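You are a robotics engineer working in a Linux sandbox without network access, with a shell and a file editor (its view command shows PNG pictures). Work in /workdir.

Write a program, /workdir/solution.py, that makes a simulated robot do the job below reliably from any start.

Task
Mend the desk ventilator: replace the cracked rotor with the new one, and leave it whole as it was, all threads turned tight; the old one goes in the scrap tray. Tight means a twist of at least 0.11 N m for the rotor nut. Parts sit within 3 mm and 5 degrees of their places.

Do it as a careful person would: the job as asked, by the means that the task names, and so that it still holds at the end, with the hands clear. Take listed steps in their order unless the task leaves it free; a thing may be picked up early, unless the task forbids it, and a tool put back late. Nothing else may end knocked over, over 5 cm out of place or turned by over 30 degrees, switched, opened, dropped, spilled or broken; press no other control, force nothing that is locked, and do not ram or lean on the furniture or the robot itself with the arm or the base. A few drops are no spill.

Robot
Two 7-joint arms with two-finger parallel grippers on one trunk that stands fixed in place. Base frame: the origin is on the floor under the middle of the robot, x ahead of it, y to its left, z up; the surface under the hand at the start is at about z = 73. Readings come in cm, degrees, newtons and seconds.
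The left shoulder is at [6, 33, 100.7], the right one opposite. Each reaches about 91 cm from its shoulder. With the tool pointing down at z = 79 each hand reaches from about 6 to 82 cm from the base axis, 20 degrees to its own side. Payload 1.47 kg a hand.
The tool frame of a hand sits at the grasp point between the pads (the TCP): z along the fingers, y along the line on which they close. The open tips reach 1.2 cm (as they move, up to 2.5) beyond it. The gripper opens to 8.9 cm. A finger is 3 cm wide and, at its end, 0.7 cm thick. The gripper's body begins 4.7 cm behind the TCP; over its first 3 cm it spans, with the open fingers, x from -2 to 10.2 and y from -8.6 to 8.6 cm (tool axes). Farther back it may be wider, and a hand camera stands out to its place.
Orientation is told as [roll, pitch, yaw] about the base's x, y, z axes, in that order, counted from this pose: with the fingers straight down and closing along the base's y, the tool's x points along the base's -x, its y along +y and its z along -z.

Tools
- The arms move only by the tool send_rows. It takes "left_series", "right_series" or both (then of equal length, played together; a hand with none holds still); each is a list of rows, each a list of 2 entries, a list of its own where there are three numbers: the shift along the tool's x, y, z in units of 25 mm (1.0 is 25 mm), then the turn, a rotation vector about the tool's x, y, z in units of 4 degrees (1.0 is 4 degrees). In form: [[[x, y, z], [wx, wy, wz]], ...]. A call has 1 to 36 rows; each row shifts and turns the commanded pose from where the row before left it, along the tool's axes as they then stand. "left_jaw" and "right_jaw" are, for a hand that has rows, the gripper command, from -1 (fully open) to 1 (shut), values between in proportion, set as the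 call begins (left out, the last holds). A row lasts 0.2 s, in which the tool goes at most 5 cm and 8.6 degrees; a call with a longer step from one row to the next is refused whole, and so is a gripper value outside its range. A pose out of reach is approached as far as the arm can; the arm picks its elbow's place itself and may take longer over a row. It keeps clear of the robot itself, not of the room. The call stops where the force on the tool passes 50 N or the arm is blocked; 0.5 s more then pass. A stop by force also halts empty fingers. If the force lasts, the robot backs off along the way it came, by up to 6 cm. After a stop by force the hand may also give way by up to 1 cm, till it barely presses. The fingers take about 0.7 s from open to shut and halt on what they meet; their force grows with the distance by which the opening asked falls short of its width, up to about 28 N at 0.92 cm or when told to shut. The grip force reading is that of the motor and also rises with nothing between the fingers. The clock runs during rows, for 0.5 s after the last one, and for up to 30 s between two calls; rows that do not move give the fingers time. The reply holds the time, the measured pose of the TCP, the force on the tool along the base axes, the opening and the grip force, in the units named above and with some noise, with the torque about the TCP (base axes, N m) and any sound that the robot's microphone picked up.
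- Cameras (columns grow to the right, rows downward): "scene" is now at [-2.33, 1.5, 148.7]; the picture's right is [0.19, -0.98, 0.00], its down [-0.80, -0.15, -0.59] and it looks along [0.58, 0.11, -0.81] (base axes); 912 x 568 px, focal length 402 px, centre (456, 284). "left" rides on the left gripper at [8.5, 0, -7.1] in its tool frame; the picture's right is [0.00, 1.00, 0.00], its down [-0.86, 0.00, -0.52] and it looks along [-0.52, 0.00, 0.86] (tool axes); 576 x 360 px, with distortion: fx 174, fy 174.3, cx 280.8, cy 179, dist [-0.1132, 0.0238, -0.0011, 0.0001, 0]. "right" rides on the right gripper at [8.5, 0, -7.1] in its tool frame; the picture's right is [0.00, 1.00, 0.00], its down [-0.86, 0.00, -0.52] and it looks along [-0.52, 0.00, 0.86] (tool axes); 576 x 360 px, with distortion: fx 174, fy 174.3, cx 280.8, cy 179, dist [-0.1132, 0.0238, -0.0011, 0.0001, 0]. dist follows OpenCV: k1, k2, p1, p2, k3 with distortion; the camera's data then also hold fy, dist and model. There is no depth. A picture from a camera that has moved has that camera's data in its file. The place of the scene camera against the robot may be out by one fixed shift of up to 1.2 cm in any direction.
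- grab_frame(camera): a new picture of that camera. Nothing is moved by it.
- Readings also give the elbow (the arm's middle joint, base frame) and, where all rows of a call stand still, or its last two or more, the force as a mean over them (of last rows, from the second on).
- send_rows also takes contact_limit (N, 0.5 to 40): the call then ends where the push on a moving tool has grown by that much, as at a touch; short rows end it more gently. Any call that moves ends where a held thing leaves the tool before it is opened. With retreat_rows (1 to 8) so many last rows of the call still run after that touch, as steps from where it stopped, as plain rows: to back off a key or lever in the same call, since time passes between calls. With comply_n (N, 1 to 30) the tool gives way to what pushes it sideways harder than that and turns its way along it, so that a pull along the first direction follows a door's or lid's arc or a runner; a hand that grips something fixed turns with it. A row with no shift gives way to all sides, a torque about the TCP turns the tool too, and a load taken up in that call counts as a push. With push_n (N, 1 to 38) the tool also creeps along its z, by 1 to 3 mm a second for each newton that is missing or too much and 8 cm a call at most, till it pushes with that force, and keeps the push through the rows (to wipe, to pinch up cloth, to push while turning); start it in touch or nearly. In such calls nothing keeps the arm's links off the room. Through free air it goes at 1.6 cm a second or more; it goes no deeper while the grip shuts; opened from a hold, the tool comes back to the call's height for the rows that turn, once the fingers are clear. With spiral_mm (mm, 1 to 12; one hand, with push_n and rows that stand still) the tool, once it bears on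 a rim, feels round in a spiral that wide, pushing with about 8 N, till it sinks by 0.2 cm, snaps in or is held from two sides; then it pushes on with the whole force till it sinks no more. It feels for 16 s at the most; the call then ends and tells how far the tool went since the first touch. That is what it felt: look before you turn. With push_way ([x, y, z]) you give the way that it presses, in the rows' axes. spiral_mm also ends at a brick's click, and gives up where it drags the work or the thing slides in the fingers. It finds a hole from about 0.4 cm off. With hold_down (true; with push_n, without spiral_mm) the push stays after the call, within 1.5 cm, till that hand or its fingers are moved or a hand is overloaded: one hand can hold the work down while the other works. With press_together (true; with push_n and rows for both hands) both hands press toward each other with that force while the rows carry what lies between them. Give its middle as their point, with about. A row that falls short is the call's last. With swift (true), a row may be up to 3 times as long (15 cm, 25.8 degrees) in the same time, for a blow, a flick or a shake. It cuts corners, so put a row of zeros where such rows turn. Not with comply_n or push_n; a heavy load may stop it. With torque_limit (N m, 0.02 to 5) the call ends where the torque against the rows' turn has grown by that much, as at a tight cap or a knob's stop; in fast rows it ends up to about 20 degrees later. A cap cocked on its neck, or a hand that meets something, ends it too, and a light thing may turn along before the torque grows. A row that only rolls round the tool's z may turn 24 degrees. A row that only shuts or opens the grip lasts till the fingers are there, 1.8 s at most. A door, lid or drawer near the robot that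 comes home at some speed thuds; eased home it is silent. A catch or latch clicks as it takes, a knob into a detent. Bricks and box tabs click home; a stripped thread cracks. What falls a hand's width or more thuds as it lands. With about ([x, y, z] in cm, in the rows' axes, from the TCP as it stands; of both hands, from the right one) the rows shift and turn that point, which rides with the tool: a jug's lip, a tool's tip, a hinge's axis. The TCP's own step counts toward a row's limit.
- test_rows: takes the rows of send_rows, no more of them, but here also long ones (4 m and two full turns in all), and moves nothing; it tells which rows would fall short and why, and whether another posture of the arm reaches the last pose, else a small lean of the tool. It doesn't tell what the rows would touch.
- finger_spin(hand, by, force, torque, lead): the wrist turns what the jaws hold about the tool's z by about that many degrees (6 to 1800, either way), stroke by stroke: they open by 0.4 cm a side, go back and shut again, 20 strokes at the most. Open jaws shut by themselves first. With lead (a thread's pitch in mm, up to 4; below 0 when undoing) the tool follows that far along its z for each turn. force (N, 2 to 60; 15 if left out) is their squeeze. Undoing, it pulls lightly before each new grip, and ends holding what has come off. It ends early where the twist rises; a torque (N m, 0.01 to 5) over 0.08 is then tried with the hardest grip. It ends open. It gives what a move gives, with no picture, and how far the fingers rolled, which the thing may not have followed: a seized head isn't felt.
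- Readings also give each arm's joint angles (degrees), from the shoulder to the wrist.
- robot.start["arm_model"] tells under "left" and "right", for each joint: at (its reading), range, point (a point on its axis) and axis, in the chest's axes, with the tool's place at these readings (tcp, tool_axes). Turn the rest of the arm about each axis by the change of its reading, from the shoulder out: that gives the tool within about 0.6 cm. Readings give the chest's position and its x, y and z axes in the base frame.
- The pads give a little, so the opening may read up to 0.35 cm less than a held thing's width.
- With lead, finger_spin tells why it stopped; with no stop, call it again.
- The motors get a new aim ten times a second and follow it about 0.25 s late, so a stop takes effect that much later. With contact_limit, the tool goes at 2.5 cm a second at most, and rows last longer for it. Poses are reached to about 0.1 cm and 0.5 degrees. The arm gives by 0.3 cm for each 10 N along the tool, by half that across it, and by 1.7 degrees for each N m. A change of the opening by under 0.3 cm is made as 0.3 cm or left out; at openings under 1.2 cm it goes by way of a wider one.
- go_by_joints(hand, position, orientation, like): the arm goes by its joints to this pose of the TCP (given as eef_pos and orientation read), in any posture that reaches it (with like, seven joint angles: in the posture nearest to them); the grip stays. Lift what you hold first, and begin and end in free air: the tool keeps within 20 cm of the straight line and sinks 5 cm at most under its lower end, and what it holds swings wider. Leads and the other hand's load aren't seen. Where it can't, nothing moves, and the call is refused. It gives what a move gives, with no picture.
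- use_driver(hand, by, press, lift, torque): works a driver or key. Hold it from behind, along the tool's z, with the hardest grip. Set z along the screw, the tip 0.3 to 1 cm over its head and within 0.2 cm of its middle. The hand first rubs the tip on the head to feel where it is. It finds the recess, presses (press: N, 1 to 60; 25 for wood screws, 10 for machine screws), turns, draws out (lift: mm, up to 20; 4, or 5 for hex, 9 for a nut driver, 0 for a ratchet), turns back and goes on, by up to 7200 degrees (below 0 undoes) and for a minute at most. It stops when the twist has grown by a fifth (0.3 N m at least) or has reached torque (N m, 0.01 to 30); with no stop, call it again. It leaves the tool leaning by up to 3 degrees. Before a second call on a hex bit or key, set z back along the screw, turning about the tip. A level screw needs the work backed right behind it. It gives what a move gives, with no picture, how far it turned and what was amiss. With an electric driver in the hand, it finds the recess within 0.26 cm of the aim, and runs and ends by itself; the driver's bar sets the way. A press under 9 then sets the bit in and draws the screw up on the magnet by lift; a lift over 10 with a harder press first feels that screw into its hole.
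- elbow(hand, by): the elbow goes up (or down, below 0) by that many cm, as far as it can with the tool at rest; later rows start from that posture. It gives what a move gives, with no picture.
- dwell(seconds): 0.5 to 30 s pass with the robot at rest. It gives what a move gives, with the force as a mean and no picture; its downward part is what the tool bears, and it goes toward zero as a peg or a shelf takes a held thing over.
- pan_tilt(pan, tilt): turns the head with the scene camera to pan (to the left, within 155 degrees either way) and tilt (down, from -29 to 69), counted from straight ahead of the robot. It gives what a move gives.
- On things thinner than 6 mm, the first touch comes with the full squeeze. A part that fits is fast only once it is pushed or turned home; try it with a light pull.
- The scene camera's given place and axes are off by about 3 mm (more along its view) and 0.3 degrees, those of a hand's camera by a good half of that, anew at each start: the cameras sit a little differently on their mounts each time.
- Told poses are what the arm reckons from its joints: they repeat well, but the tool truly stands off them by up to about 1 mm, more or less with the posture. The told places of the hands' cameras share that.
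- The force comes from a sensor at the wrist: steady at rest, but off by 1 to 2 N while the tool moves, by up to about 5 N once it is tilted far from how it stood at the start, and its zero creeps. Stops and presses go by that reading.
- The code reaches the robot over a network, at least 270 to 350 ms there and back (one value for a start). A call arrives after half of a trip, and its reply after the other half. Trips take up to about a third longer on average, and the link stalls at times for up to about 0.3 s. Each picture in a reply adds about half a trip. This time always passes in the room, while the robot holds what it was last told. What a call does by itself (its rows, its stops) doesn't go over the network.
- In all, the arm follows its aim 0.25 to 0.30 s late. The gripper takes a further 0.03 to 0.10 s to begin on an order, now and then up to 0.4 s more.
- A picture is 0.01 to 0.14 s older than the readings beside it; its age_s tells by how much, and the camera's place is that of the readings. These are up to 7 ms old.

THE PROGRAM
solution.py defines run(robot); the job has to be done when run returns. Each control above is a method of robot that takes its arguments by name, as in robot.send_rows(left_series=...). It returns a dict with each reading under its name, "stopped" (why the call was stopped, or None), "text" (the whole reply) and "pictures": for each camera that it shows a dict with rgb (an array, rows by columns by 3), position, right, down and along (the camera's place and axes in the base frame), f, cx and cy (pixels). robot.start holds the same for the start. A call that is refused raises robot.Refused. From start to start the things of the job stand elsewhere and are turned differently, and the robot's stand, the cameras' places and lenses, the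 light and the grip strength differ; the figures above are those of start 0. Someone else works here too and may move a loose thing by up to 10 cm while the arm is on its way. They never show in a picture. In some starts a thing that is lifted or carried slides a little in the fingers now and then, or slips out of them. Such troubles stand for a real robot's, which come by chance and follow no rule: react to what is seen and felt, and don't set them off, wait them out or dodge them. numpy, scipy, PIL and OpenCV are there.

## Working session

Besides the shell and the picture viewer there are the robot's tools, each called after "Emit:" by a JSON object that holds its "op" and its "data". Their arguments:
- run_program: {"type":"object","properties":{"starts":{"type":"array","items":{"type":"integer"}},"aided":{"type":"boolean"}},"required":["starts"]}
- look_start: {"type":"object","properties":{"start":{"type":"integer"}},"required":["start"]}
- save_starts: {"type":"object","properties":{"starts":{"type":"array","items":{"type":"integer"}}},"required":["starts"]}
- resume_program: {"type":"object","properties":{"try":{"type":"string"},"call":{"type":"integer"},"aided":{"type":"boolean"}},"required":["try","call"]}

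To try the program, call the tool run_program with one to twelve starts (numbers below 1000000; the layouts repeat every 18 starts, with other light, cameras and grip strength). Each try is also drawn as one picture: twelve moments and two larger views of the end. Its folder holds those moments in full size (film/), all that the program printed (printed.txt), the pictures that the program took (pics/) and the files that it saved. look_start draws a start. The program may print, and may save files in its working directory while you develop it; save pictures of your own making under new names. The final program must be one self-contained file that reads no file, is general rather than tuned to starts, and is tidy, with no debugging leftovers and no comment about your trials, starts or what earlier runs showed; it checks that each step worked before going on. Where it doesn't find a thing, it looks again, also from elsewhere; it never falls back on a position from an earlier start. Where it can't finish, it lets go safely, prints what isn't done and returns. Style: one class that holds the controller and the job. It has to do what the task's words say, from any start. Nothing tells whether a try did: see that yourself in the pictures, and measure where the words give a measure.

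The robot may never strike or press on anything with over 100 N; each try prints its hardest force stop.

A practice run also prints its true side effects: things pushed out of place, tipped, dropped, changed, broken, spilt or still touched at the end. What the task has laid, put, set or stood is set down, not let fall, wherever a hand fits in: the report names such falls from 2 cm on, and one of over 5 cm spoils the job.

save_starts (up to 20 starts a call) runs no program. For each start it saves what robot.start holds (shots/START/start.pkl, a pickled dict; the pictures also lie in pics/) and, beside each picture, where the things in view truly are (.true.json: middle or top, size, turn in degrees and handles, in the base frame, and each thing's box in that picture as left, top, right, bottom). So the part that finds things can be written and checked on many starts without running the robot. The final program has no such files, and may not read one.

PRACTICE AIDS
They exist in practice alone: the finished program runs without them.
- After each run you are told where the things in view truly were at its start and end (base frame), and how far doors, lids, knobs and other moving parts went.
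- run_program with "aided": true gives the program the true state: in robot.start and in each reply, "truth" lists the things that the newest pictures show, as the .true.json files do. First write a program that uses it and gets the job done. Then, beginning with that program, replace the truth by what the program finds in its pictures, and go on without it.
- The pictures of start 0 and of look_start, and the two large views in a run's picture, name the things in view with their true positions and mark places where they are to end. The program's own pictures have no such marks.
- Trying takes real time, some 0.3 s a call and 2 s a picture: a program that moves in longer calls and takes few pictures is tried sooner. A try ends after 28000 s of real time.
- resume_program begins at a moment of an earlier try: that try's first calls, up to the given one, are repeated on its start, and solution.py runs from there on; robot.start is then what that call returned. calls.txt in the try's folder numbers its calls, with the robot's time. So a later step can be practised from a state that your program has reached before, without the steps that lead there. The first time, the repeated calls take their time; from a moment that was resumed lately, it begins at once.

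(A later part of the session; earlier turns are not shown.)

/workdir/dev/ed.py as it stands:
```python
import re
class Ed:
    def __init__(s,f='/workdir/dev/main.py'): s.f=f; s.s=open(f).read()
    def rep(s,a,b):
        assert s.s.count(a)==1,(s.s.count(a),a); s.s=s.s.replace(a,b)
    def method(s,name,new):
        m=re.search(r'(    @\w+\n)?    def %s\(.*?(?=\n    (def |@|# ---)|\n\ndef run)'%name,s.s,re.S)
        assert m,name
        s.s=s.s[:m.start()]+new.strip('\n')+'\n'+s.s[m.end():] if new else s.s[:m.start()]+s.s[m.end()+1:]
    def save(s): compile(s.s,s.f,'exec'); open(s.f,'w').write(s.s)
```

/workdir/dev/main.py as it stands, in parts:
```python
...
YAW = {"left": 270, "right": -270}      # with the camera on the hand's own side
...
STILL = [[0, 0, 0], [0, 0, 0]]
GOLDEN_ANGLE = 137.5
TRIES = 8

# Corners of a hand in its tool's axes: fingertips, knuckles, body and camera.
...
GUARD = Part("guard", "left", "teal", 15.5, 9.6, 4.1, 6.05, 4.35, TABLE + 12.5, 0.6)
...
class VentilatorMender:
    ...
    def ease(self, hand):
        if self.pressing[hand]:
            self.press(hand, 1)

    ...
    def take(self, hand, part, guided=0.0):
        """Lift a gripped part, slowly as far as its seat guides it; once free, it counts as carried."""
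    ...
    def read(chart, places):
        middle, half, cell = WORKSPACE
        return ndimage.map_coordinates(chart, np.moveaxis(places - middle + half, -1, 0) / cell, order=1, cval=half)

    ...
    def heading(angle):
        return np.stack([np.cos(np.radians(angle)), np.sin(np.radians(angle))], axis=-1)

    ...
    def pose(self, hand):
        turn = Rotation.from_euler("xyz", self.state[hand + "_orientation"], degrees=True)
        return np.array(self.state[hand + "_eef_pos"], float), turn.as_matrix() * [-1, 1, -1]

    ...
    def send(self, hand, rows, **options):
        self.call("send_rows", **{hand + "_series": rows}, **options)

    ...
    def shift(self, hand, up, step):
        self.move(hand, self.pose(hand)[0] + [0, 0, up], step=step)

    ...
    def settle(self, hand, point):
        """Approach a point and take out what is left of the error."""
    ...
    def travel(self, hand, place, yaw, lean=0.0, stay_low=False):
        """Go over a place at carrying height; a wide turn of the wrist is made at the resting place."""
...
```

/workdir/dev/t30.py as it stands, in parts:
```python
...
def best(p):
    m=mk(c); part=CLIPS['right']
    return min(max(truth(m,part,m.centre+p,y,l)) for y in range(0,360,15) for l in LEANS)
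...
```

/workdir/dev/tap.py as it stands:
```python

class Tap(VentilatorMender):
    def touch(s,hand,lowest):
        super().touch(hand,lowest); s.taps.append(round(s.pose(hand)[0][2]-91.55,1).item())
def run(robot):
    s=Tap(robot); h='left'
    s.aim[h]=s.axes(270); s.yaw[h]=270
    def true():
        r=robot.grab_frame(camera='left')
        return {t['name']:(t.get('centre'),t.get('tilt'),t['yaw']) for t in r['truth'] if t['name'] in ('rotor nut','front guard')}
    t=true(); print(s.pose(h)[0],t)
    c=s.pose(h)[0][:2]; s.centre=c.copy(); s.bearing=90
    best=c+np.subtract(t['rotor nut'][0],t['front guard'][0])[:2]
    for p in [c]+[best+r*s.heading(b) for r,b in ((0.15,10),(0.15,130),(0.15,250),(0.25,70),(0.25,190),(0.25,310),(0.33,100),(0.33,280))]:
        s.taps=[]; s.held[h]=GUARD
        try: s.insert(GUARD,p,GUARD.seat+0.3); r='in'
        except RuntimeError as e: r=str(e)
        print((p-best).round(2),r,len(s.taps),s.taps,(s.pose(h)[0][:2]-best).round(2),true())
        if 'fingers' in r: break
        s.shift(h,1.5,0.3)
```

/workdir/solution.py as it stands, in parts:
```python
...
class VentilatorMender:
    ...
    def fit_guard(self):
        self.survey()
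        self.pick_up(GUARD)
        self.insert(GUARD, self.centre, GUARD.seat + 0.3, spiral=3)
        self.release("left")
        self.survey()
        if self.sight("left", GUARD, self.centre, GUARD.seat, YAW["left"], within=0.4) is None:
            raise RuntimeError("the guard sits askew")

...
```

Emit:
{"op": "resume_program", "data": {"try": "081_start94", "call": 264, "aided": true}}

```text
start 94: the program ran to its end; ended at 1999 s after 651 calls; force stops 0; side effects: cf guard is still touched; picture: runs/083_start94/film.png
truly, at the start (base frame, cm): new rotor middle [49.2, 34.8, 74.4], turned -109.0 degrees; front guard middle [59.0, 3.0, 87.9], turned -90.0 degrees; rotor nut middle [59.0, 3.0, 86.0], turned -90.0 degrees; guard clip middle [59.0, 13.8, 87.2], turned -90.0 degrees; guard clip middle [59.0, -7.8, 87.2], turned -90.0 degrees; cracked rotor middle [59.0, 2.4, 83.6], turned -90.0 degrees; scrap top [75.1, 29.4, 73.4], turned -77.0 degrees; herring can middle [53.7, -21.4, 77.8], turned -56.0 degrees; tomato paste can middle [53.7, -29.7, 77.8], turned -73.0 degrees; tomato paste can middle [62.0, -21.3, 77.8], turned -100.0 degrees; desk ventilator middle [59.0, 3.0, 80.1], turned -90.0 degrees; tomato paste can middle [62.0, -29.7, 77.8], turned -88.0 degrees; card tray middle [62.0, -25.5, 74.7], turned -90.0 degrees; herring can middle [70.3, -21.3, 77.8], turned -140.0 degrees; herring can middle [70.3, -29.6, 77.8], turned -139.0 degrees; divider middle [64.0, -37.7, 78.2], turned -90.0 degrees
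truly, at the end (base frame, cm): new rotor middle [59.2, 2.7, 83.6], turned -47.0 degrees; front guard middle [58.9, 3.3, 92.4], turned -90.0 degrees; rotor nut middle [58.8, 3.1, 86.0], turned -81.0 degrees; guard clip middle [38.1, 9.0, 74.0], turned -90.0 degrees; guard clip middle [40.1, -24.1, 74.0], turned -90.0 degrees; cracked rotor middle [75.4, 29.0, 74.8], turned -64.0 degrees; scrap top [75.1, 29.4, 73.4], turned -77.0 degrees; desk ventilator middle [58.8, 3.1, 80.1], turned -90.0 degrees; tomato paste can middle [53.7, -29.7, 77.8], turned -73.0 degrees; tomato paste can middle [62.0, -21.3, 77.8], turned -100.0 degrees; herring can middle [53.7, -21.4, 77.8], turned -56.0 degrees; leaflet middle [86.2, -8.8, 86.3], turned -88.0 degrees; herring can middle [70.3, -21.3, 77.8], turned -140.0 degrees; divider middle [64.0, -43.3, 78.2], turned -90.0 degrees; divider middle [64.0, -40.5, 78.2], turned -90.0 degrees; divider middle [64.0, -37.7, 78.2], turned -90.0 degrees
to its seat 25 [0.5, 1.1, 0.5, 0.9, 1.1, 1.0, 0.8, 1.1, 0.5, 1.1, 1.2, 1.0, 1.2, 1.1, 1.1, 1.0, 1.1, 1.1, 1.1, 1.0, 1.1, 1.1, 1.1, 1.1, 1.2] [0.15 0.34] {'front guard': ([58.8, 3.4, 90.9], 1, -92.0), 'rotor nut': ([58.7, 3.1, 86.0], 0, -81.0)}
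[0.15 0.03] the guard does not go onto its seat 25 [0.5, 1.0, 0.9, 1.0, 0.8, 1.2, 0.9, 0.5, 1.1, 1.1, 1.1, 1.1, 1.1, 1.1, 1.0, 1.1, 1.1, 1.1, 1.1, 1.1, 1.1, 1.1, 1.0, 1.1, 1.1] [0.32 0.34] {'front guard': ([59.0, 3.5, 90.9], 0, -92.0), 'rotor nut': ([58.7, 3.1, 86.0], 0, -81.0)}
[-0.1   0.11] the guard does not go onto its seat 25 [1.1, 1.1, 0.5, 1.1, 1.1, 0.5, 1.1, 1.1, 0.9, 1.1, 0.5, 1.0, 1.0, 0.8, 1.0, 1.0, 1.0, 1.0, 0.5, 1.8, 1.2, 0.5, 1.8, 1.0, 1.0] [-0.01  0.42] {'front guard': ([58.7, 3.7, 91.0], 1, -90.0), 'rotor nut': ([58.8, 3.1, 86.0], 0, -81.0)}
[-0.05 -0.14] the guard does not go onto its seat 25 [1.0, 1.0, 1.0, 0.5, 1.0, 1.0, 1.0, 1.0, 0.5, 1.0, 1.0, 0.5, 1.0, 0.5, 1.0, 1.0, 0.5, 1.0, 1.0, 1.0, 1.0, 1.1, 1.0, 1.1, 0.9] [0.06 0.12] {'front guard': ([58.8, 3.4, 90.9], 1, -90.0), 'rotor nut': ([58.8, 3.1, 86.0], 0, -81.0)}
[0.09 0.23] the guard does not go onto its seat 25 [1.0, 0.9, 0.9, 1.0, 0.9, 1.0, 1.0, 0.9, 1.0, 1.0, 1.0, 1.0, 1.0, 1.2, 1.0, 0.9, 1.1, 1.1, 1.1, 1.1, 1.0, 1.2, 1.0, 1.0, 1.1] [0.29 0.56] {'front guard': ([59.0, 3.9, 91.0], 2, -90.0), 'rotor nut': ([58.8, 3.1, 86.0], 0, -81.0)}
[-0.25 -0.04] the guard does not go onto its seat 25 [1.0, 1.0, 1.0, 1.0, 1.0, 1.0, 1.0, 1.0, 1.0, 1.0, 1.0, 1.0, 1.0, 0.9, 1.1, 1.0, 0.9, 1.0, 1.0, 1.0, 1.0, 0.6, 1.0, 1.0, 1.0] [-0.15  0.25] {'front guard': ([58.5, 3.5, 91.0], 1, -90.0), 'rotor nut': ([58.8, 3.1, 86.0], 0, -81.0)}
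[ 0.16 -0.19] the guard does not go onto its seat 25 [0.6, 0.5, 1.0, 0.5, 0.8, 1.1, 0.5, 0.9, 1.1, 0.9, 1.1, 0.5, 1.0, 1.1, 1.0, 1.0, 1.1, 1.0, 1.1, 1.0, 1.0, 1.0, 1.0, 1.0, 1.1] [0.29 0.18] {'front guard': ([59.0, 3.4, 90.9], 0, -90.0), 'rotor nut': ([58.8, 3.1, 86.0], 0, -81.0)}
[-0.06  0.32] the guard does not go onto its seat 25 [1.0, 1.0, 1.0, 1.0, 1.0, 0.9, 1.0, 1.1, 1.0, 1.1, 0.9, 1.0, 1.1, 1.0, 1.0, 1.0, 1.0, 1.0, 1.0, 1.0, 1.1, 1.2, 1.0, 0.8, 1.1] [0.1  0.58] {'front guard': ([58.7, 3.8, 91.0], 2, -90.0), 'rotor nut': ([58.8, 3.1, 86.0], 0, -81.0)}
[ 0.06 -0.32] the guard does not go onto its seat 25 [0.5, 1.0, 0.9, 0.8, 1.0, 1.1, 0.9, 1.0, 1.0, 1.0, 1.0, 0.5, 1.0, 1.1, 0.9, 1.0, 1.1, 1.0, 1.1, 0.9, 1.0, 1.1, 1.0, 1.0, 0.5] [0.26 0.01] {'front guard': ([58.9, 3.2, 90.9], 1, -90.0), 'rotor nut': ([58.8, 3.1, 86.0], 0, -81.0)}
```

Emit:
{"op": "resume_program", "data": {"try": "081_start101", "call": 275, "aided": true}}

```text
start 101: the program ran to its end; ended at 1150 s after 141 calls; force stops 0; side effects: none; picture: runs/084_start101/film.png
truly, at the start (base frame, cm): new rotor middle [48.0, 29.6, 74.4], turned 60.0 degrees; front guard middle [59.0, -2.0, 87.9], turned -90.0 degrees; rotor nut middle [59.0, -2.0, 86.0], turned -90.0 degrees; guard clip middle [59.0, 8.8, 87.2], turned -90.0 degrees; guard clip middle [59.0, -12.8, 87.2], turned -90.0 degrees; cracked rotor middle [59.0, -2.6, 83.6], turned -90.0 degrees; scrap top [74.7, 25.0, 73.4], turned -105.0 degrees; desk ventilator middle [59.0, -2.0, 80.1], turned -90.0 degrees; herring can middle [53.7, -26.4, 77.8], turned -56.0 degrees; tomato paste can middle [62.0, -26.3, 77.8], turned -100.0 degrees; tomato paste can middle [53.7, -34.7, 77.8], turned -73.0 degrees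; tomato paste can middle [62.0, -34.7, 77.8], turned -88.0 degrees; herring can middle [70.3, -26.3, 77.8], turned -140.0 degrees; card tray middle [62.0, -30.5, 74.7], turned -90.0 degrees; herring can middle [70.3, -34.6, 77.8], turned -139.0 degrees
truly, at the end (base frame, cm): new rotor middle [59.4, -1.9, 83.6], turned 1.0 degrees; front guard middle [58.7, -1.8, 88.4], turned -98.0 degrees; rotor nut middle [58.8, -1.9, 86.1], turned -84.0 degrees; guard clip middle [38.0, 4.1, 74.0], turned -105.0 degrees; guard clip middle [40.5, -27.1, 74.0], turned -90.0 degrees; cracked rotor middle [74.9, 24.5, 74.8], turned -63.0 degrees; scrap top [74.7, 25.0, 73.4], turned -105.0 degrees; desk ventilator middle [58.8, -1.9, 80.1], turned -90.0 degrees; tomato paste can middle [53.7, -34.7, 77.8], turned -73.0 degrees; tomato paste can middle [62.0, -26.3, 77.8], turned -100.0 degrees; herring can middle [53.7, -26.4, 77.8], turned -56.0 degrees; herring can middle [70.3, -26.3, 77.8], turned -140.0 degrees; leaflet middle [86.6, -13.9, 86.3], turned -90.0 degrees; tomato paste can middle [62.0, -34.7, 77.8], turned -88.0 degrees; divider middle [64.0, -42.7, 78.2], turned -90.0 degrees; divider middle [64.0, -45.5, 78.2], turned -90.0 degrees
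[58.74 -1.92 93.36] {'front guard': ([58.8, -1.9, 89.2], 0, -97.0), 'rotor nut': ([58.8, -1.9, 86.1], 0, -84.0)}
[0. 0.] the guard does not go onto its seat 25 [0.6, 1.1, 1.1, 0.6, 1.2, 1.1, 1.2, 1.2, 1.2, 1.2, 1.2, 1.2, 1.2, 1.2, 1.1, 1.2, 1.2, 1.2, 1.2, 1.2, 1.2, 1.2, 1.2, 1.2, 1.2] [0.17 0.31] {'front guard': ([58.9, -1.6, 90.8], 0, -97.0), 'rotor nut': ([58.8, -1.9, 86.1], 0, -84.0)}
[0.15 0.03] the guard does not go onto its seat 25 [1.1, 1.1, 0.6, 1.2, 0.6, 1.2, 1.2, 1.1, 1.2, 1.1, 1.1, 1.2, 1.1, 1.1, 1.1, 1.2, 1.1, 1.2, 1.2, 1.1, 1.2, 1.2, 1.2, 1.1, 1.2] [0.3  0.33] {'front guard': ([59.0, -1.5, 90.8], 1, -98.0), 'rotor nut': ([58.8, -1.9, 86.1], 0, -84.0)}
[-0.1   0.11] the guard is not in the fingers 1 [1.1] [-0.17  0.22] {'front guard': ([58.7, -1.8, 88.4], 2, -98.0), 'rotor nut': ([58.8, -1.9, 86.1], 0, -84.0)}
```

```bash
cd /workdir; cp dev/main_v10.py solution.py
```

```text
(no output)
```

```bash
cd /workdir; grep -c "does not go onto" runs/0[3-8]*/printed.txt | grep -v ":0"; grep -h "does not go onto" runs/0[3-7]*/printed.txt runs/081*/printed.txt | cut -c1-100 | sort | uniq -c
cd dev; cp main_v10.py main.py; python3 - <<'E'
from ed import Ed
e=Ed()
e.method('insert','''
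    def lower(self, part, place):
        """Lower a held part over its seat until it bears; return the height of its foot."""
        self.settle(part.hand, (*place, part.seat + part.lead + part.grip + 1.2))
        self.touch(part.hand, part.seat + part.grip - 1.0)
        return self.pose(part.hand)[0][2] - part.grip

    def insert(self, part, place, entered, spiral):
        """Lower a held part onto its seat and feel for the way in until its foot is below `entered`."""
        hand = part.hand
        self.travel(hand, place, YAW[hand])
        self.lower(part, place)
        for feels_left in (2, 1, 0):
            if self.pose(hand)[0][2] - part.grip < entered:
                break
            if not feels_left:
                self.take(hand, part, guided=0.8)
                raise RuntimeError(f"the {part.name} does not go onto its seat")
            self.pressing[hand] = True
            self.send(hand, [STILL] * 5, push_n=5, spiral_mm=spiral)
            self.ease(hand)
        self.held[hand] = None

    def seat_guard(self):
        """Lower the held guard at spots ever farther aside until it sinks past the lip of the rim.

        The lip's height is felt, since the guard may have slid in the fingers.
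        """
        self.travel("left", self.centre, YAW["left"])
        if self.lower(GUARD, self.centre) < GUARD.seat + 0.2:
            return
        lip = min(self.lower(GUARD, self.centre + 0.5 * self.heading(way)) for way in range(0, 360, 90))
        for count in range(30):
            aside = 0.07 * np.sqrt(count) * self.heading(GOLDEN_ANGLE * count)
            if self.lower(GUARD, self.centre + aside) < max(GUARD.seat + 0.2, lip - GUARD.lead / 2):
                return
        raise RuntimeError("the guard does not go onto its seat")
''')
e.rep("self.insert(GUARD, self.centre, GUARD.seat + 0.3, spiral=3)","self.seat_guard()")
e.rep("TRIES = 8\n","GOLDEN_ANGLE = 137.5\nTRIES = 8\n")
e.save()
s=open('tap.py').read()
s=s.replace("s.insert(GUARD,p,GUARD.seat+0.3)","s.centre=p; s.seat_guard()").replace("        s.shift(h,1.5,0.3)\n","        if r=='in' and p is c: best[:]=s.pose(h)[0][:2]\n        s.shift(h,1.5,0.3)\n")
s=s.replace("for p in [c]+[best+r*s.heading(b) for r,b in ((0.15,10),(0.15,130),(0.15,250),(0.25,70),(0.25,190),(0.25,310),(0.33,100),(0.33,280))]:\n","for rr,b in ((0,0),(0.15,10),(0.15,130),(0.15,250),(0.25,70),(0.25,190),(0.25,310)):\n        p=best+rr*s.heading(b) if rr else c\n")
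open('tap.py','w').write(s)
E
cd ..; cat dev/main.py dev/tap.py > solution.py; tail -16 solution.py
```

```text
runs/032_start15/printed.txt:1
runs/033_start26/printed.txt:1
runs/037_start2/printed.txt:3
runs/037_start9/printed.txt:1
runs/047_start2/printed.txt:1
runs/053_start29/printed.txt:1
runs/055_start511/printed.txt:1
runs/056_start511/printed.txt:1
runs/058_start8/printed.txt:1
runs/074_start12/printed.txt:1
runs/081_start101/printed.txt:1
runs/081_start94/printed.txt:2
runs/083_start94/printed.txt:9
runs/084_start101/printed.txt:2
     11 Setback in 'fit the guard': the guard does not go onto its seat
      2 Setback in 'fit the left clip': the left clip does not go onto its seat
      1 Setback in 'screw the nut on tight': the nut does not go onto its seat
      1 Setback the nut does not go onto its seat
    s.aim[h]=s.axes(270); s.yaw[h]=270
    def true():
        r=robot.grab_frame(camera='left')
        return {t['name']:(t.get('centre'),t.get('tilt'),t['yaw']) for t in r['truth'] if t['name'] in ('rotor nut','front guard')}
    t=true(); print(s.pose(h)[0],t)
    c=s.pose(h)[0][:2]; s.centre=c.copy(); s.bearing=90
    best=c+np.subtract(t['rotor nut'][0],t['front guard'][0])[:2]
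    for rr,b in ((0,0),(0.15,10),(0.15,130),(0.15,250),(0.25,70),(0.25,190),(0.25,310)):
        p=best+rr*s.heading(b) if rr else c
        s.taps=[]; s.held[h]=GUARD
        try: s.centre=p; s.seat_guard(); r='in'
        except RuntimeError as e: r=str(e)
        print((p-best).round(2),r,len(s.taps),s.taps,(s.pose(h)[0][:2]-best).round(2),true())
        if 'fingers' in r: break
        if r=='in' and p is c: best[:]=s.pose(h)[0][:2]
        s.shift(h,1.5,0.3)
```

Emit:
{"op": "resume_program", "data": {"try": "081_start94", "call": 264, "aided": true}}

```text
start 94: the program ran to its end; ended at 1427 s after 307 calls; force stops 0; side effects: cf guard is still touched; picture: runs/085_start94/film.png
truly, at the start (base frame, cm): new rotor middle [49.2, 34.8, 74.4], turned -109.0 degrees; front guard middle [59.0, 3.0, 87.9], turned -90.0 degrees; rotor nut middle [59.0, 3.0, 86.0], turned -90.0 degrees; guard clip middle [59.0, 13.8, 87.2], turned -90.0 degrees; guard clip middle [59.0, -7.8, 87.2], turned -90.0 degrees; cracked rotor middle [59.0, 2.4, 83.6], turned -90.0 degrees; scrap top [75.1, 29.4, 73.4], turned -77.0 degrees; herring can middle [53.7, -21.4, 77.8], turned -56.0 degrees; tomato paste can middle [53.7, -29.7, 77.8], turned -73.0 degrees; tomato paste can middle [62.0, -21.3, 77.8], turned -100.0 degrees; desk ventilator middle [59.0, 3.0, 80.1], turned -90.0 degrees; tomato paste can middle [62.0, -29.7, 77.8], turned -88.0 degrees; card tray middle [62.0, -25.5, 74.7], turned -90.0 degrees; herring can middle [70.3, -21.3, 77.8], turned -140.0 degrees; herring can middle [70.3, -29.6, 77.8], turned -139.0 degrees; divider middle [64.0, -37.7, 78.2], turned -90.0 degrees
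truly, at the end (base frame, cm): new rotor middle [59.1, 2.6, 83.6], turned -48.0 degrees; front guard middle [59.1, 3.1, 90.1], turned -92.0 degrees; rotor nut middle [58.7, 3.1, 86.0], turned -81.0 degrees; guard clip middle [38.1, 9.0, 74.0], turned -90.0 degrees; guard clip middle [40.1, -24.1, 74.0], turned -90.0 degrees; cracked rotor middle [75.4, 29.0, 74.8], turned -64.0 degrees; scrap top [75.1, 29.4, 73.4], turned -77.0 degrees; desk ventilator middle [58.7, 3.1, 80.1], turned -90.0 degrees; tomato paste can middle [62.0, -21.3, 77.8], turned -100.0 degrees; herring can middle [53.7, -21.4, 77.8], turned -56.0 degrees; tomato paste can middle [53.7, -29.7, 77.8], turned -73.0 degrees; herring can middle [70.3, -21.3, 77.8], turned -140.0 degrees; leaflet middle [86.2, -8.8, 86.3], turned -88.0 degrees; divider middle [64.0, -43.3, 78.2], turned -90.0 degrees; divider middle [64.0, -40.5, 78.2], turned -90.0 degrees; divider middle [64.0, -37.7, 78.2], turned -90.0 degrees
[58.69  3.13 93.32] {'front guard': ([58.7, 3.1, 89.2], 0, -92.0), 'rotor nut': ([58.7, 3.1, 86.0], 0, -81.0)}
[0. 0.] in 6 [0.5, 1.1, 1.1, 1.1, 1.1, 0.5] [-0.01  0.04] {'front guard': ([58.7, 3.1, 87.9], 0, -92.0), 'rotor nut': ([58.7, 3.1, 86.0], 0, -81.0)}
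[0.15 0.03] in 6 [0.5, 1.1, 1.1, 1.1, 1.1, 0.5] [0.16 0.  ] {'front guard': ([58.8, 3.1, 88.0], 0, -91.0), 'rotor nut': ([58.7, 3.1, 86.0], 0, -81.0)}
[-0.1   0.11] in 8 [1.1, 1.1, 1.1, 1.1, 1.1, 1.0, 1.1, 0.5] [-0.05  0.02] {'front guard': ([58.6, 3.1, 88.0], 0, -91.0), 'rotor nut': ([58.7, 3.1, 86.0], 0, -81.0)}
[-0.05 -0.14] in 9 [0.5, 1.1, 1.0, 1.1, 1.1, 1.1, 1.0, 1.1, 0.5] [ 0.1  -0.07] {'front guard': ([58.7, 3.1, 88.0], 0, -92.0), 'rotor nut': ([58.7, 3.1, 86.0], 0, -81.0)}
[0.09 0.23] in 29 [1.0, 1.1, 1.1, 1.0, 1.0, 1.0, 1.0, 0.9, 1.0, 1.1, 1.0, 1.0, 1.0, 1.1, 1.1, 0.9, 1.0, 1.2, 1.2, 1.0, 0.8, 1.1, 1.2, 1.2, 1.0, 1.1, 1.1, 1.1, 0.5] [0.12 0.  ] {'front guard': ([58.8, 3.1, 88.0], 0, -92.0), 'rotor nut': ([58.7, 3.1, 86.0], 0, -81.0)}
[-0.25 -0.04] in 14 [1.1, 1.0, 1.1, 1.1, 1.1, 1.1, 1.1, 1.1, 1.1, 1.1, 1.0, 1.0, 1.0, 0.5] [0.   0.01] {'front guard': ([58.7, 3.1, 87.9], 0, -91.0), 'rotor nut': ([58.7, 3.1, 86.0], 0, -81.0)}
[ 0.16 -0.19] the guard does not go onto its seat 35 [1.1, 1.2, 1.0, 1.1, 1.2, 1.0, 1.1, 1.0, 1.1, 1.0, 1.1, 1.0, 1.0, 1.1, 1.0, 1.1, 1.0, 1.0, 1.0, 1.0, 1.0, 1.1, 1.1, 1.0, 0.8, 1.0, 1.1, 1.1, 1.1, 1.1, 1.1, 1.1, 1.0, 1.1, 1.1] [0.51 0.  ] {'front guard': ([59.2, 3.1, 88.5], 0, -92.0), 'rotor nut': ([58.7, 3.1, 86.0], 0, -81.0)}
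```

Emit:
{"op": "resume_program", "data": {"try": "081_start101", "call": 275, "aided": true}}

```text
start 101: the program ran to its end; ended at 1143 s after 143 calls; force stops 0; side effects: none; picture: runs/086_start101/film.png
truly, at the start (base frame, cm): new rotor middle [48.0, 29.6, 74.4], turned 60.0 degrees; front guard middle [59.0, -2.0, 87.9], turned -90.0 degrees; rotor nut middle [59.0, -2.0, 86.0], turned -90.0 degrees; guard clip middle [59.0, 8.8, 87.2], turned -90.0 degrees; guard clip middle [59.0, -12.8, 87.2], turned -90.0 degrees; cracked rotor middle [59.0, -2.6, 83.6], turned -90.0 degrees; scrap top [74.7, 25.0, 73.4], turned -105.0 degrees; desk ventilator middle [59.0, -2.0, 80.1], turned -90.0 degrees; herring can middle [53.7, -26.4, 77.8], turned -56.0 degrees; tomato paste can middle [62.0, -26.3, 77.8], turned -100.0 degrees; tomato paste can middle [53.7, -34.7, 77.8], turned -73.0 degrees; tomato paste can middle [62.0, -34.7, 77.8], turned -88.0 degrees; herring can middle [70.3, -26.3, 77.8], turned -140.0 degrees; card tray middle [62.0, -30.5, 74.7], turned -90.0 degrees; herring can middle [70.3, -34.6, 77.8], turned -139.0 degrees
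truly, at the end (base frame, cm): new rotor middle [59.4, -1.9, 83.6], turned 1.0 degrees; front guard middle [58.8, -1.9, 87.9], turned -98.0 degrees; rotor nut middle [58.8, -1.9, 86.1], turned -85.0 degrees; guard clip middle [38.0, 4.1, 74.0], turned -105.0 degrees; guard clip middle [40.5, -27.1, 74.0], turned -90.0 degrees; cracked rotor middle [74.9, 24.5, 74.8], turned -63.0 degrees; scrap top [74.7, 25.0, 73.4], turned -105.0 degrees; desk ventilator middle [58.8, -1.9, 80.1], turned -90.0 degrees; tomato paste can middle [53.7, -34.7, 77.8], turned -73.0 degrees; tomato paste can middle [62.0, -26.3, 77.8], turned -100.0 degrees; herring can middle [53.7, -26.4, 77.8], turned -56.0 degrees; herring can middle [70.3, -26.3, 77.8], turned -140.0 degrees; leaflet middle [86.6, -13.9, 86.3], turned -90.0 degrees; tomato paste can middle [62.0, -34.7, 77.8], turned -88.0 degrees; divider middle [64.0, -42.7, 78.2], turned -90.0 degrees; divider middle [64.0, -45.5, 78.2], turned -90.0 degrees
[58.74 -1.92 93.36] {'front guard': ([58.8, -1.9, 89.2], 0, -97.0), 'rotor nut': ([58.8, -1.9, 86.1], 0, -84.0)}
[0. 0.] in 6 [0.6, 1.2, 1.2, 1.2, 1.2, 0.5] [ 0.07 -0.03] {'front guard': ([58.8, -1.9, 87.9], 0, -97.0), 'rotor nut': ([58.8, -1.9, 86.1], 0, -84.0)}
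[0.15 0.03] in 10 [1.2, 1.2, 1.2, 1.2, 1.2, 1.2, 1.1, 1.1, 1.2, 0.6] [-0.02  0.01] {'front guard': ([58.8, -1.9, 88.0], 0, -97.0), 'rotor nut': ([58.8, -1.9, 86.1], 0, -84.0)}
[-0.1   0.11] in 8 [1.2, 1.2, 1.2, 1.2, 1.2, 1.2, 1.1, 0.6] [-0.09  0.03] {'front guard': ([58.8, -1.9, 88.0], 0, -98.0), 'rotor nut': ([58.8, -1.9, 86.1], 0, -84.0)}
[-0.05 -0.14] in 17 [1.2, 1.2, 1.2, 1.2, 1.3, 1.2, 1.3, 1.2, 1.3, 1.3, 1.3, 1.3, 1.3, 1.4, 1.4, 1.3, 0.8] [0.06 0.05] {'front guard': ([58.8, -1.8, 88.0], 0, -98.0), 'rotor nut': ([58.8, -1.9, 86.1], 0, -84.0)}
[0.09 0.23] the guard is not in the fingers 7 [1.3, 1.3, 1.3, 1.3, 1.3, 1.3, 1.3] [ 0.25 -0.04] {'front guard': ([58.8, -1.9, 87.9], 0, -98.0), 'rotor nut': ([58.8, -1.9, 86.1], 0, -85.0)}
```

Emit:
{"op": "resume_program", "data": {"try": "077_start88", "call": 263, "aided": true}}

```text
start 88: the program ran to its end; ended at 1484 s after 400 calls; force stops 0; side effects: cf guard is still touched; picture: runs/087_start88/film.png
truly, at the start (base frame, cm): new rotor middle [38.7, 17.6, 74.4], turned 100.0 degrees; front guard middle [59.0, -2.0, 87.9], turned -90.0 degrees; rotor nut middle [59.0, -2.0, 86.0], turned -90.0 degrees; guard clip middle [59.0, 8.8, 87.2], turned -90.0 degrees; guard clip middle [59.0, -12.8, 87.2], turned -90.0 degrees; cracked rotor middle [59.0, -2.6, 83.6], turned -90.0 degrees; scrap top [74.3, 26.2, 73.4], turned -124.0 degrees; herring can middle [53.7, -26.3, 77.8], turned -56.0 degrees; desk ventilator middle [59.0, -2.0, 80.1], turned -90.0 degrees; tomato paste can middle [53.7, -34.6, 77.8], turned -73.0 degrees; tomato paste can middle [62.0, -26.3, 77.8], turned -100.0 degrees
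truly, at the end (base frame, cm): new rotor middle [58.3, -1.5, 83.6], turned 106.0 degrees; front guard middle [59.1, -2.0, 90.1], turned -82.0 degrees; rotor nut middle [58.5, -2.1, 86.0], turned -55.0 degrees; guard clip middle [38.0, 3.6, 74.0], turned -120.0 degrees; guard clip middle [40.6, -27.0, 74.0], turned -89.0 degrees; cracked rotor middle [74.8, 25.6, 74.8], turned -62.0 degrees; scrap top [74.3, 26.2, 73.4], turned -124.0 degrees; desk ventilator middle [58.5, -2.1, 80.1], turned -86.0 degrees; tomato paste can middle [53.7, -34.6, 77.8], turned -73.0 degrees; tomato paste can middle [62.0, -26.3, 77.8], turned -100.0 degrees; herring can middle [53.7, -26.3, 77.8], turned -56.0 degrees; herring can middle [70.3, -26.3, 77.8], turned -140.0 degrees; leaflet middle [85.5, -16.8, 86.3], turned -90.0 degrees; tomato paste can middle [62.0, -34.6, 77.8], turned -88.0 degrees; divider middle [64.0, -42.7, 78.2], turned -90.0 degrees; divider middle [64.0, -45.5, 78.2], turned -90.0 degrees
[58.58 -1.96 93.41] {'front guard': ([58.6, -1.9, 89.8], 0, -89.0), 'rotor nut': ([58.7, -1.9, 86.0], 0, -59.0)}
[-0.1  0. ] in 8 [0.5, 0.6, 0.5, 0.6, 0.8, 0.8, 0.7, 0.2] [-0.04 -0.07] {'front guard': ([58.6, -2.0, 88.0], 0, -87.0), 'rotor nut': ([58.7, -1.9, 86.0], 0, -59.0)}
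[0.15 0.03] in 10 [0.7, 0.8, 0.8, 0.9, 0.9, 0.9, 0.9, 0.9, 0.9, 0.3] [ 0.09 -0.04] {'front guard': ([58.7, -2.0, 88.0], 0, -85.0), 'rotor nut': ([58.7, -1.9, 86.0], 0, -59.0)}
[-0.1   0.11] in 6 [1.2, 1.2, 1.1, 1.2, 1.2, 0.6] [0.01 0.08] {'front guard': ([58.7, -1.9, 88.0], 0, -83.0), 'rotor nut': ([58.7, -1.9, 86.0], 0, -59.0)}
[-0.05 -0.14] the guard does not go onto its seat 35 [1.1, 1.1, 1.2, 1.1, 1.2, 1.2, 1.1, 1.1, 1.1, 1.1, 1.2, 1.2, 1.2, 1.2, 1.2, 1.1, 1.1, 1.2, 1.1, 1.2, 1.1, 1.2, 1.1, 1.2, 1.1, 1.2, 1.2, 1.2, 1.2, 1.0, 1.1, 1.2, 1.1, 1.2, 1.2] [0.34 0.05] {'front guard': ([59.0, -1.9, 88.6], 0, -83.0), 'rotor nut': ([58.7, -1.9, 86.0], 0, -59.0)}
[0.09 0.23] in 13 [1.2, 1.2, 1.2, 1.1, 1.2, 1.1, 1.2, 1.1, 1.1, 1.1, 1.2, 1.2, 0.6] [0.09 0.06] {'front guard': ([58.7, -1.9, 88.0], 0, -83.0), 'rotor nut': ([58.7, -1.9, 86.0], 0, -59.0)}
[-0.25 -0.04] the guard does not go onto its seat 35 [1.2, 1.2, 1.4, 1.4, 1.5, 1.4, 1.3, 1.4, 1.3, 1.4, 1.4, 1.3, 1.4, 1.3, 1.4, 1.4, 1.3, 1.3, 1.3, 1.3, 1.3, 1.3, 1.4, 1.4, 1.3, 1.3, 0.9, 1.4, 1.3, 1.3, 1.4, 1.4, 1.3, 1.4, 1.4] [0.08 0.1 ] {'front guard': ([58.7, -1.9, 88.5], 2, -82.0), 'rotor nut': ([58.7, -1.8, 86.0], 0, -58.0)}
[ 0.16 -0.19] the guard does not go onto its seat 35 [1.4, 1.6, 1.4, 1.4, 1.7, 1.5, 1.6, 1.5, 1.5, 1.6, 1.4, 1.5, 1.5, 1.5, 1.5, 1.5, 1.5, 1.5, 1.5, 1.5, 1.4, 1.5, 1.3, 1.5, 1.4, 1.3, 1.7, 1.5, 1.5, 1.5, 1.4, 1.4, 1.4, 1.5, 1.4] [ 0.53 -0.04] {'front guard': ([59.2, -2.0, 88.6], 0, -82.0), 'rotor nut': ([58.5, -2.1, 86.0], 0, -55.0)}
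```

```bash
cd /workdir; cp dev/main_v10.py solution.py
```

```text
(no output)
```

```bash
cd /workdir && cmp solution.py dev/main_v10.py && echo same && wc -l solution.py dev/main.py && diff solution.py dev/main.py
```

```text
same
  1190 solution.py
  1211 dev/main.py
  2401 total
37a38
> GOLDEN_ANGLE = 137.5
261c262
<         self.insert(GUARD, self.centre, GUARD.seat + 0.3, spiral=3)
---
>         self.seat_guard()
377a379,384
>     def lower(self, part, place):
>         """Lower a held part over its seat until it bears; return the height of its foot."""
>         self.settle(part.hand, (*place, part.seat + part.lead + part.grip + 1.2))
>         self.touch(part.hand, part.seat + part.grip - 1.0)
>         return self.pose(part.hand)[0][2] - part.grip
> 
382,383c389
<         self.settle(hand, (*place, part.seat + part.lead + part.grip + 1.2))
<         self.touch(hand, part.seat + part.grip - 1.0)
---
>         self.lower(part, place)
393a400,414
> 
>     def seat_guard(self):
>         """Lower the held guard at spots ever farther aside until it sinks past the lip of the rim.
> 
>         The lip's height is felt, since the guard may have slid in the fingers.
>         """
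>         self.travel("left", self.centre, YAW["left"])
>         if self.lower(GUARD, self.centre) < GUARD.seat + 0.2:
>             return
>         lip = min(self.lower(GUARD, self.centre + 0.5 * self.heading(way)) for way in range(0, 360, 90))
>         for count in range(30):
>             aside = 0.07 * np.sqrt(count) * self.heading(GOLDEN_ANGLE * count)
>             if self.lower(GUARD, self.centre + aside) < max(GUARD.seat + 0.2, lip - GUARD.lead / 2):
>                 return
>         raise RuntimeError("the guard does not go onto its seat")
```

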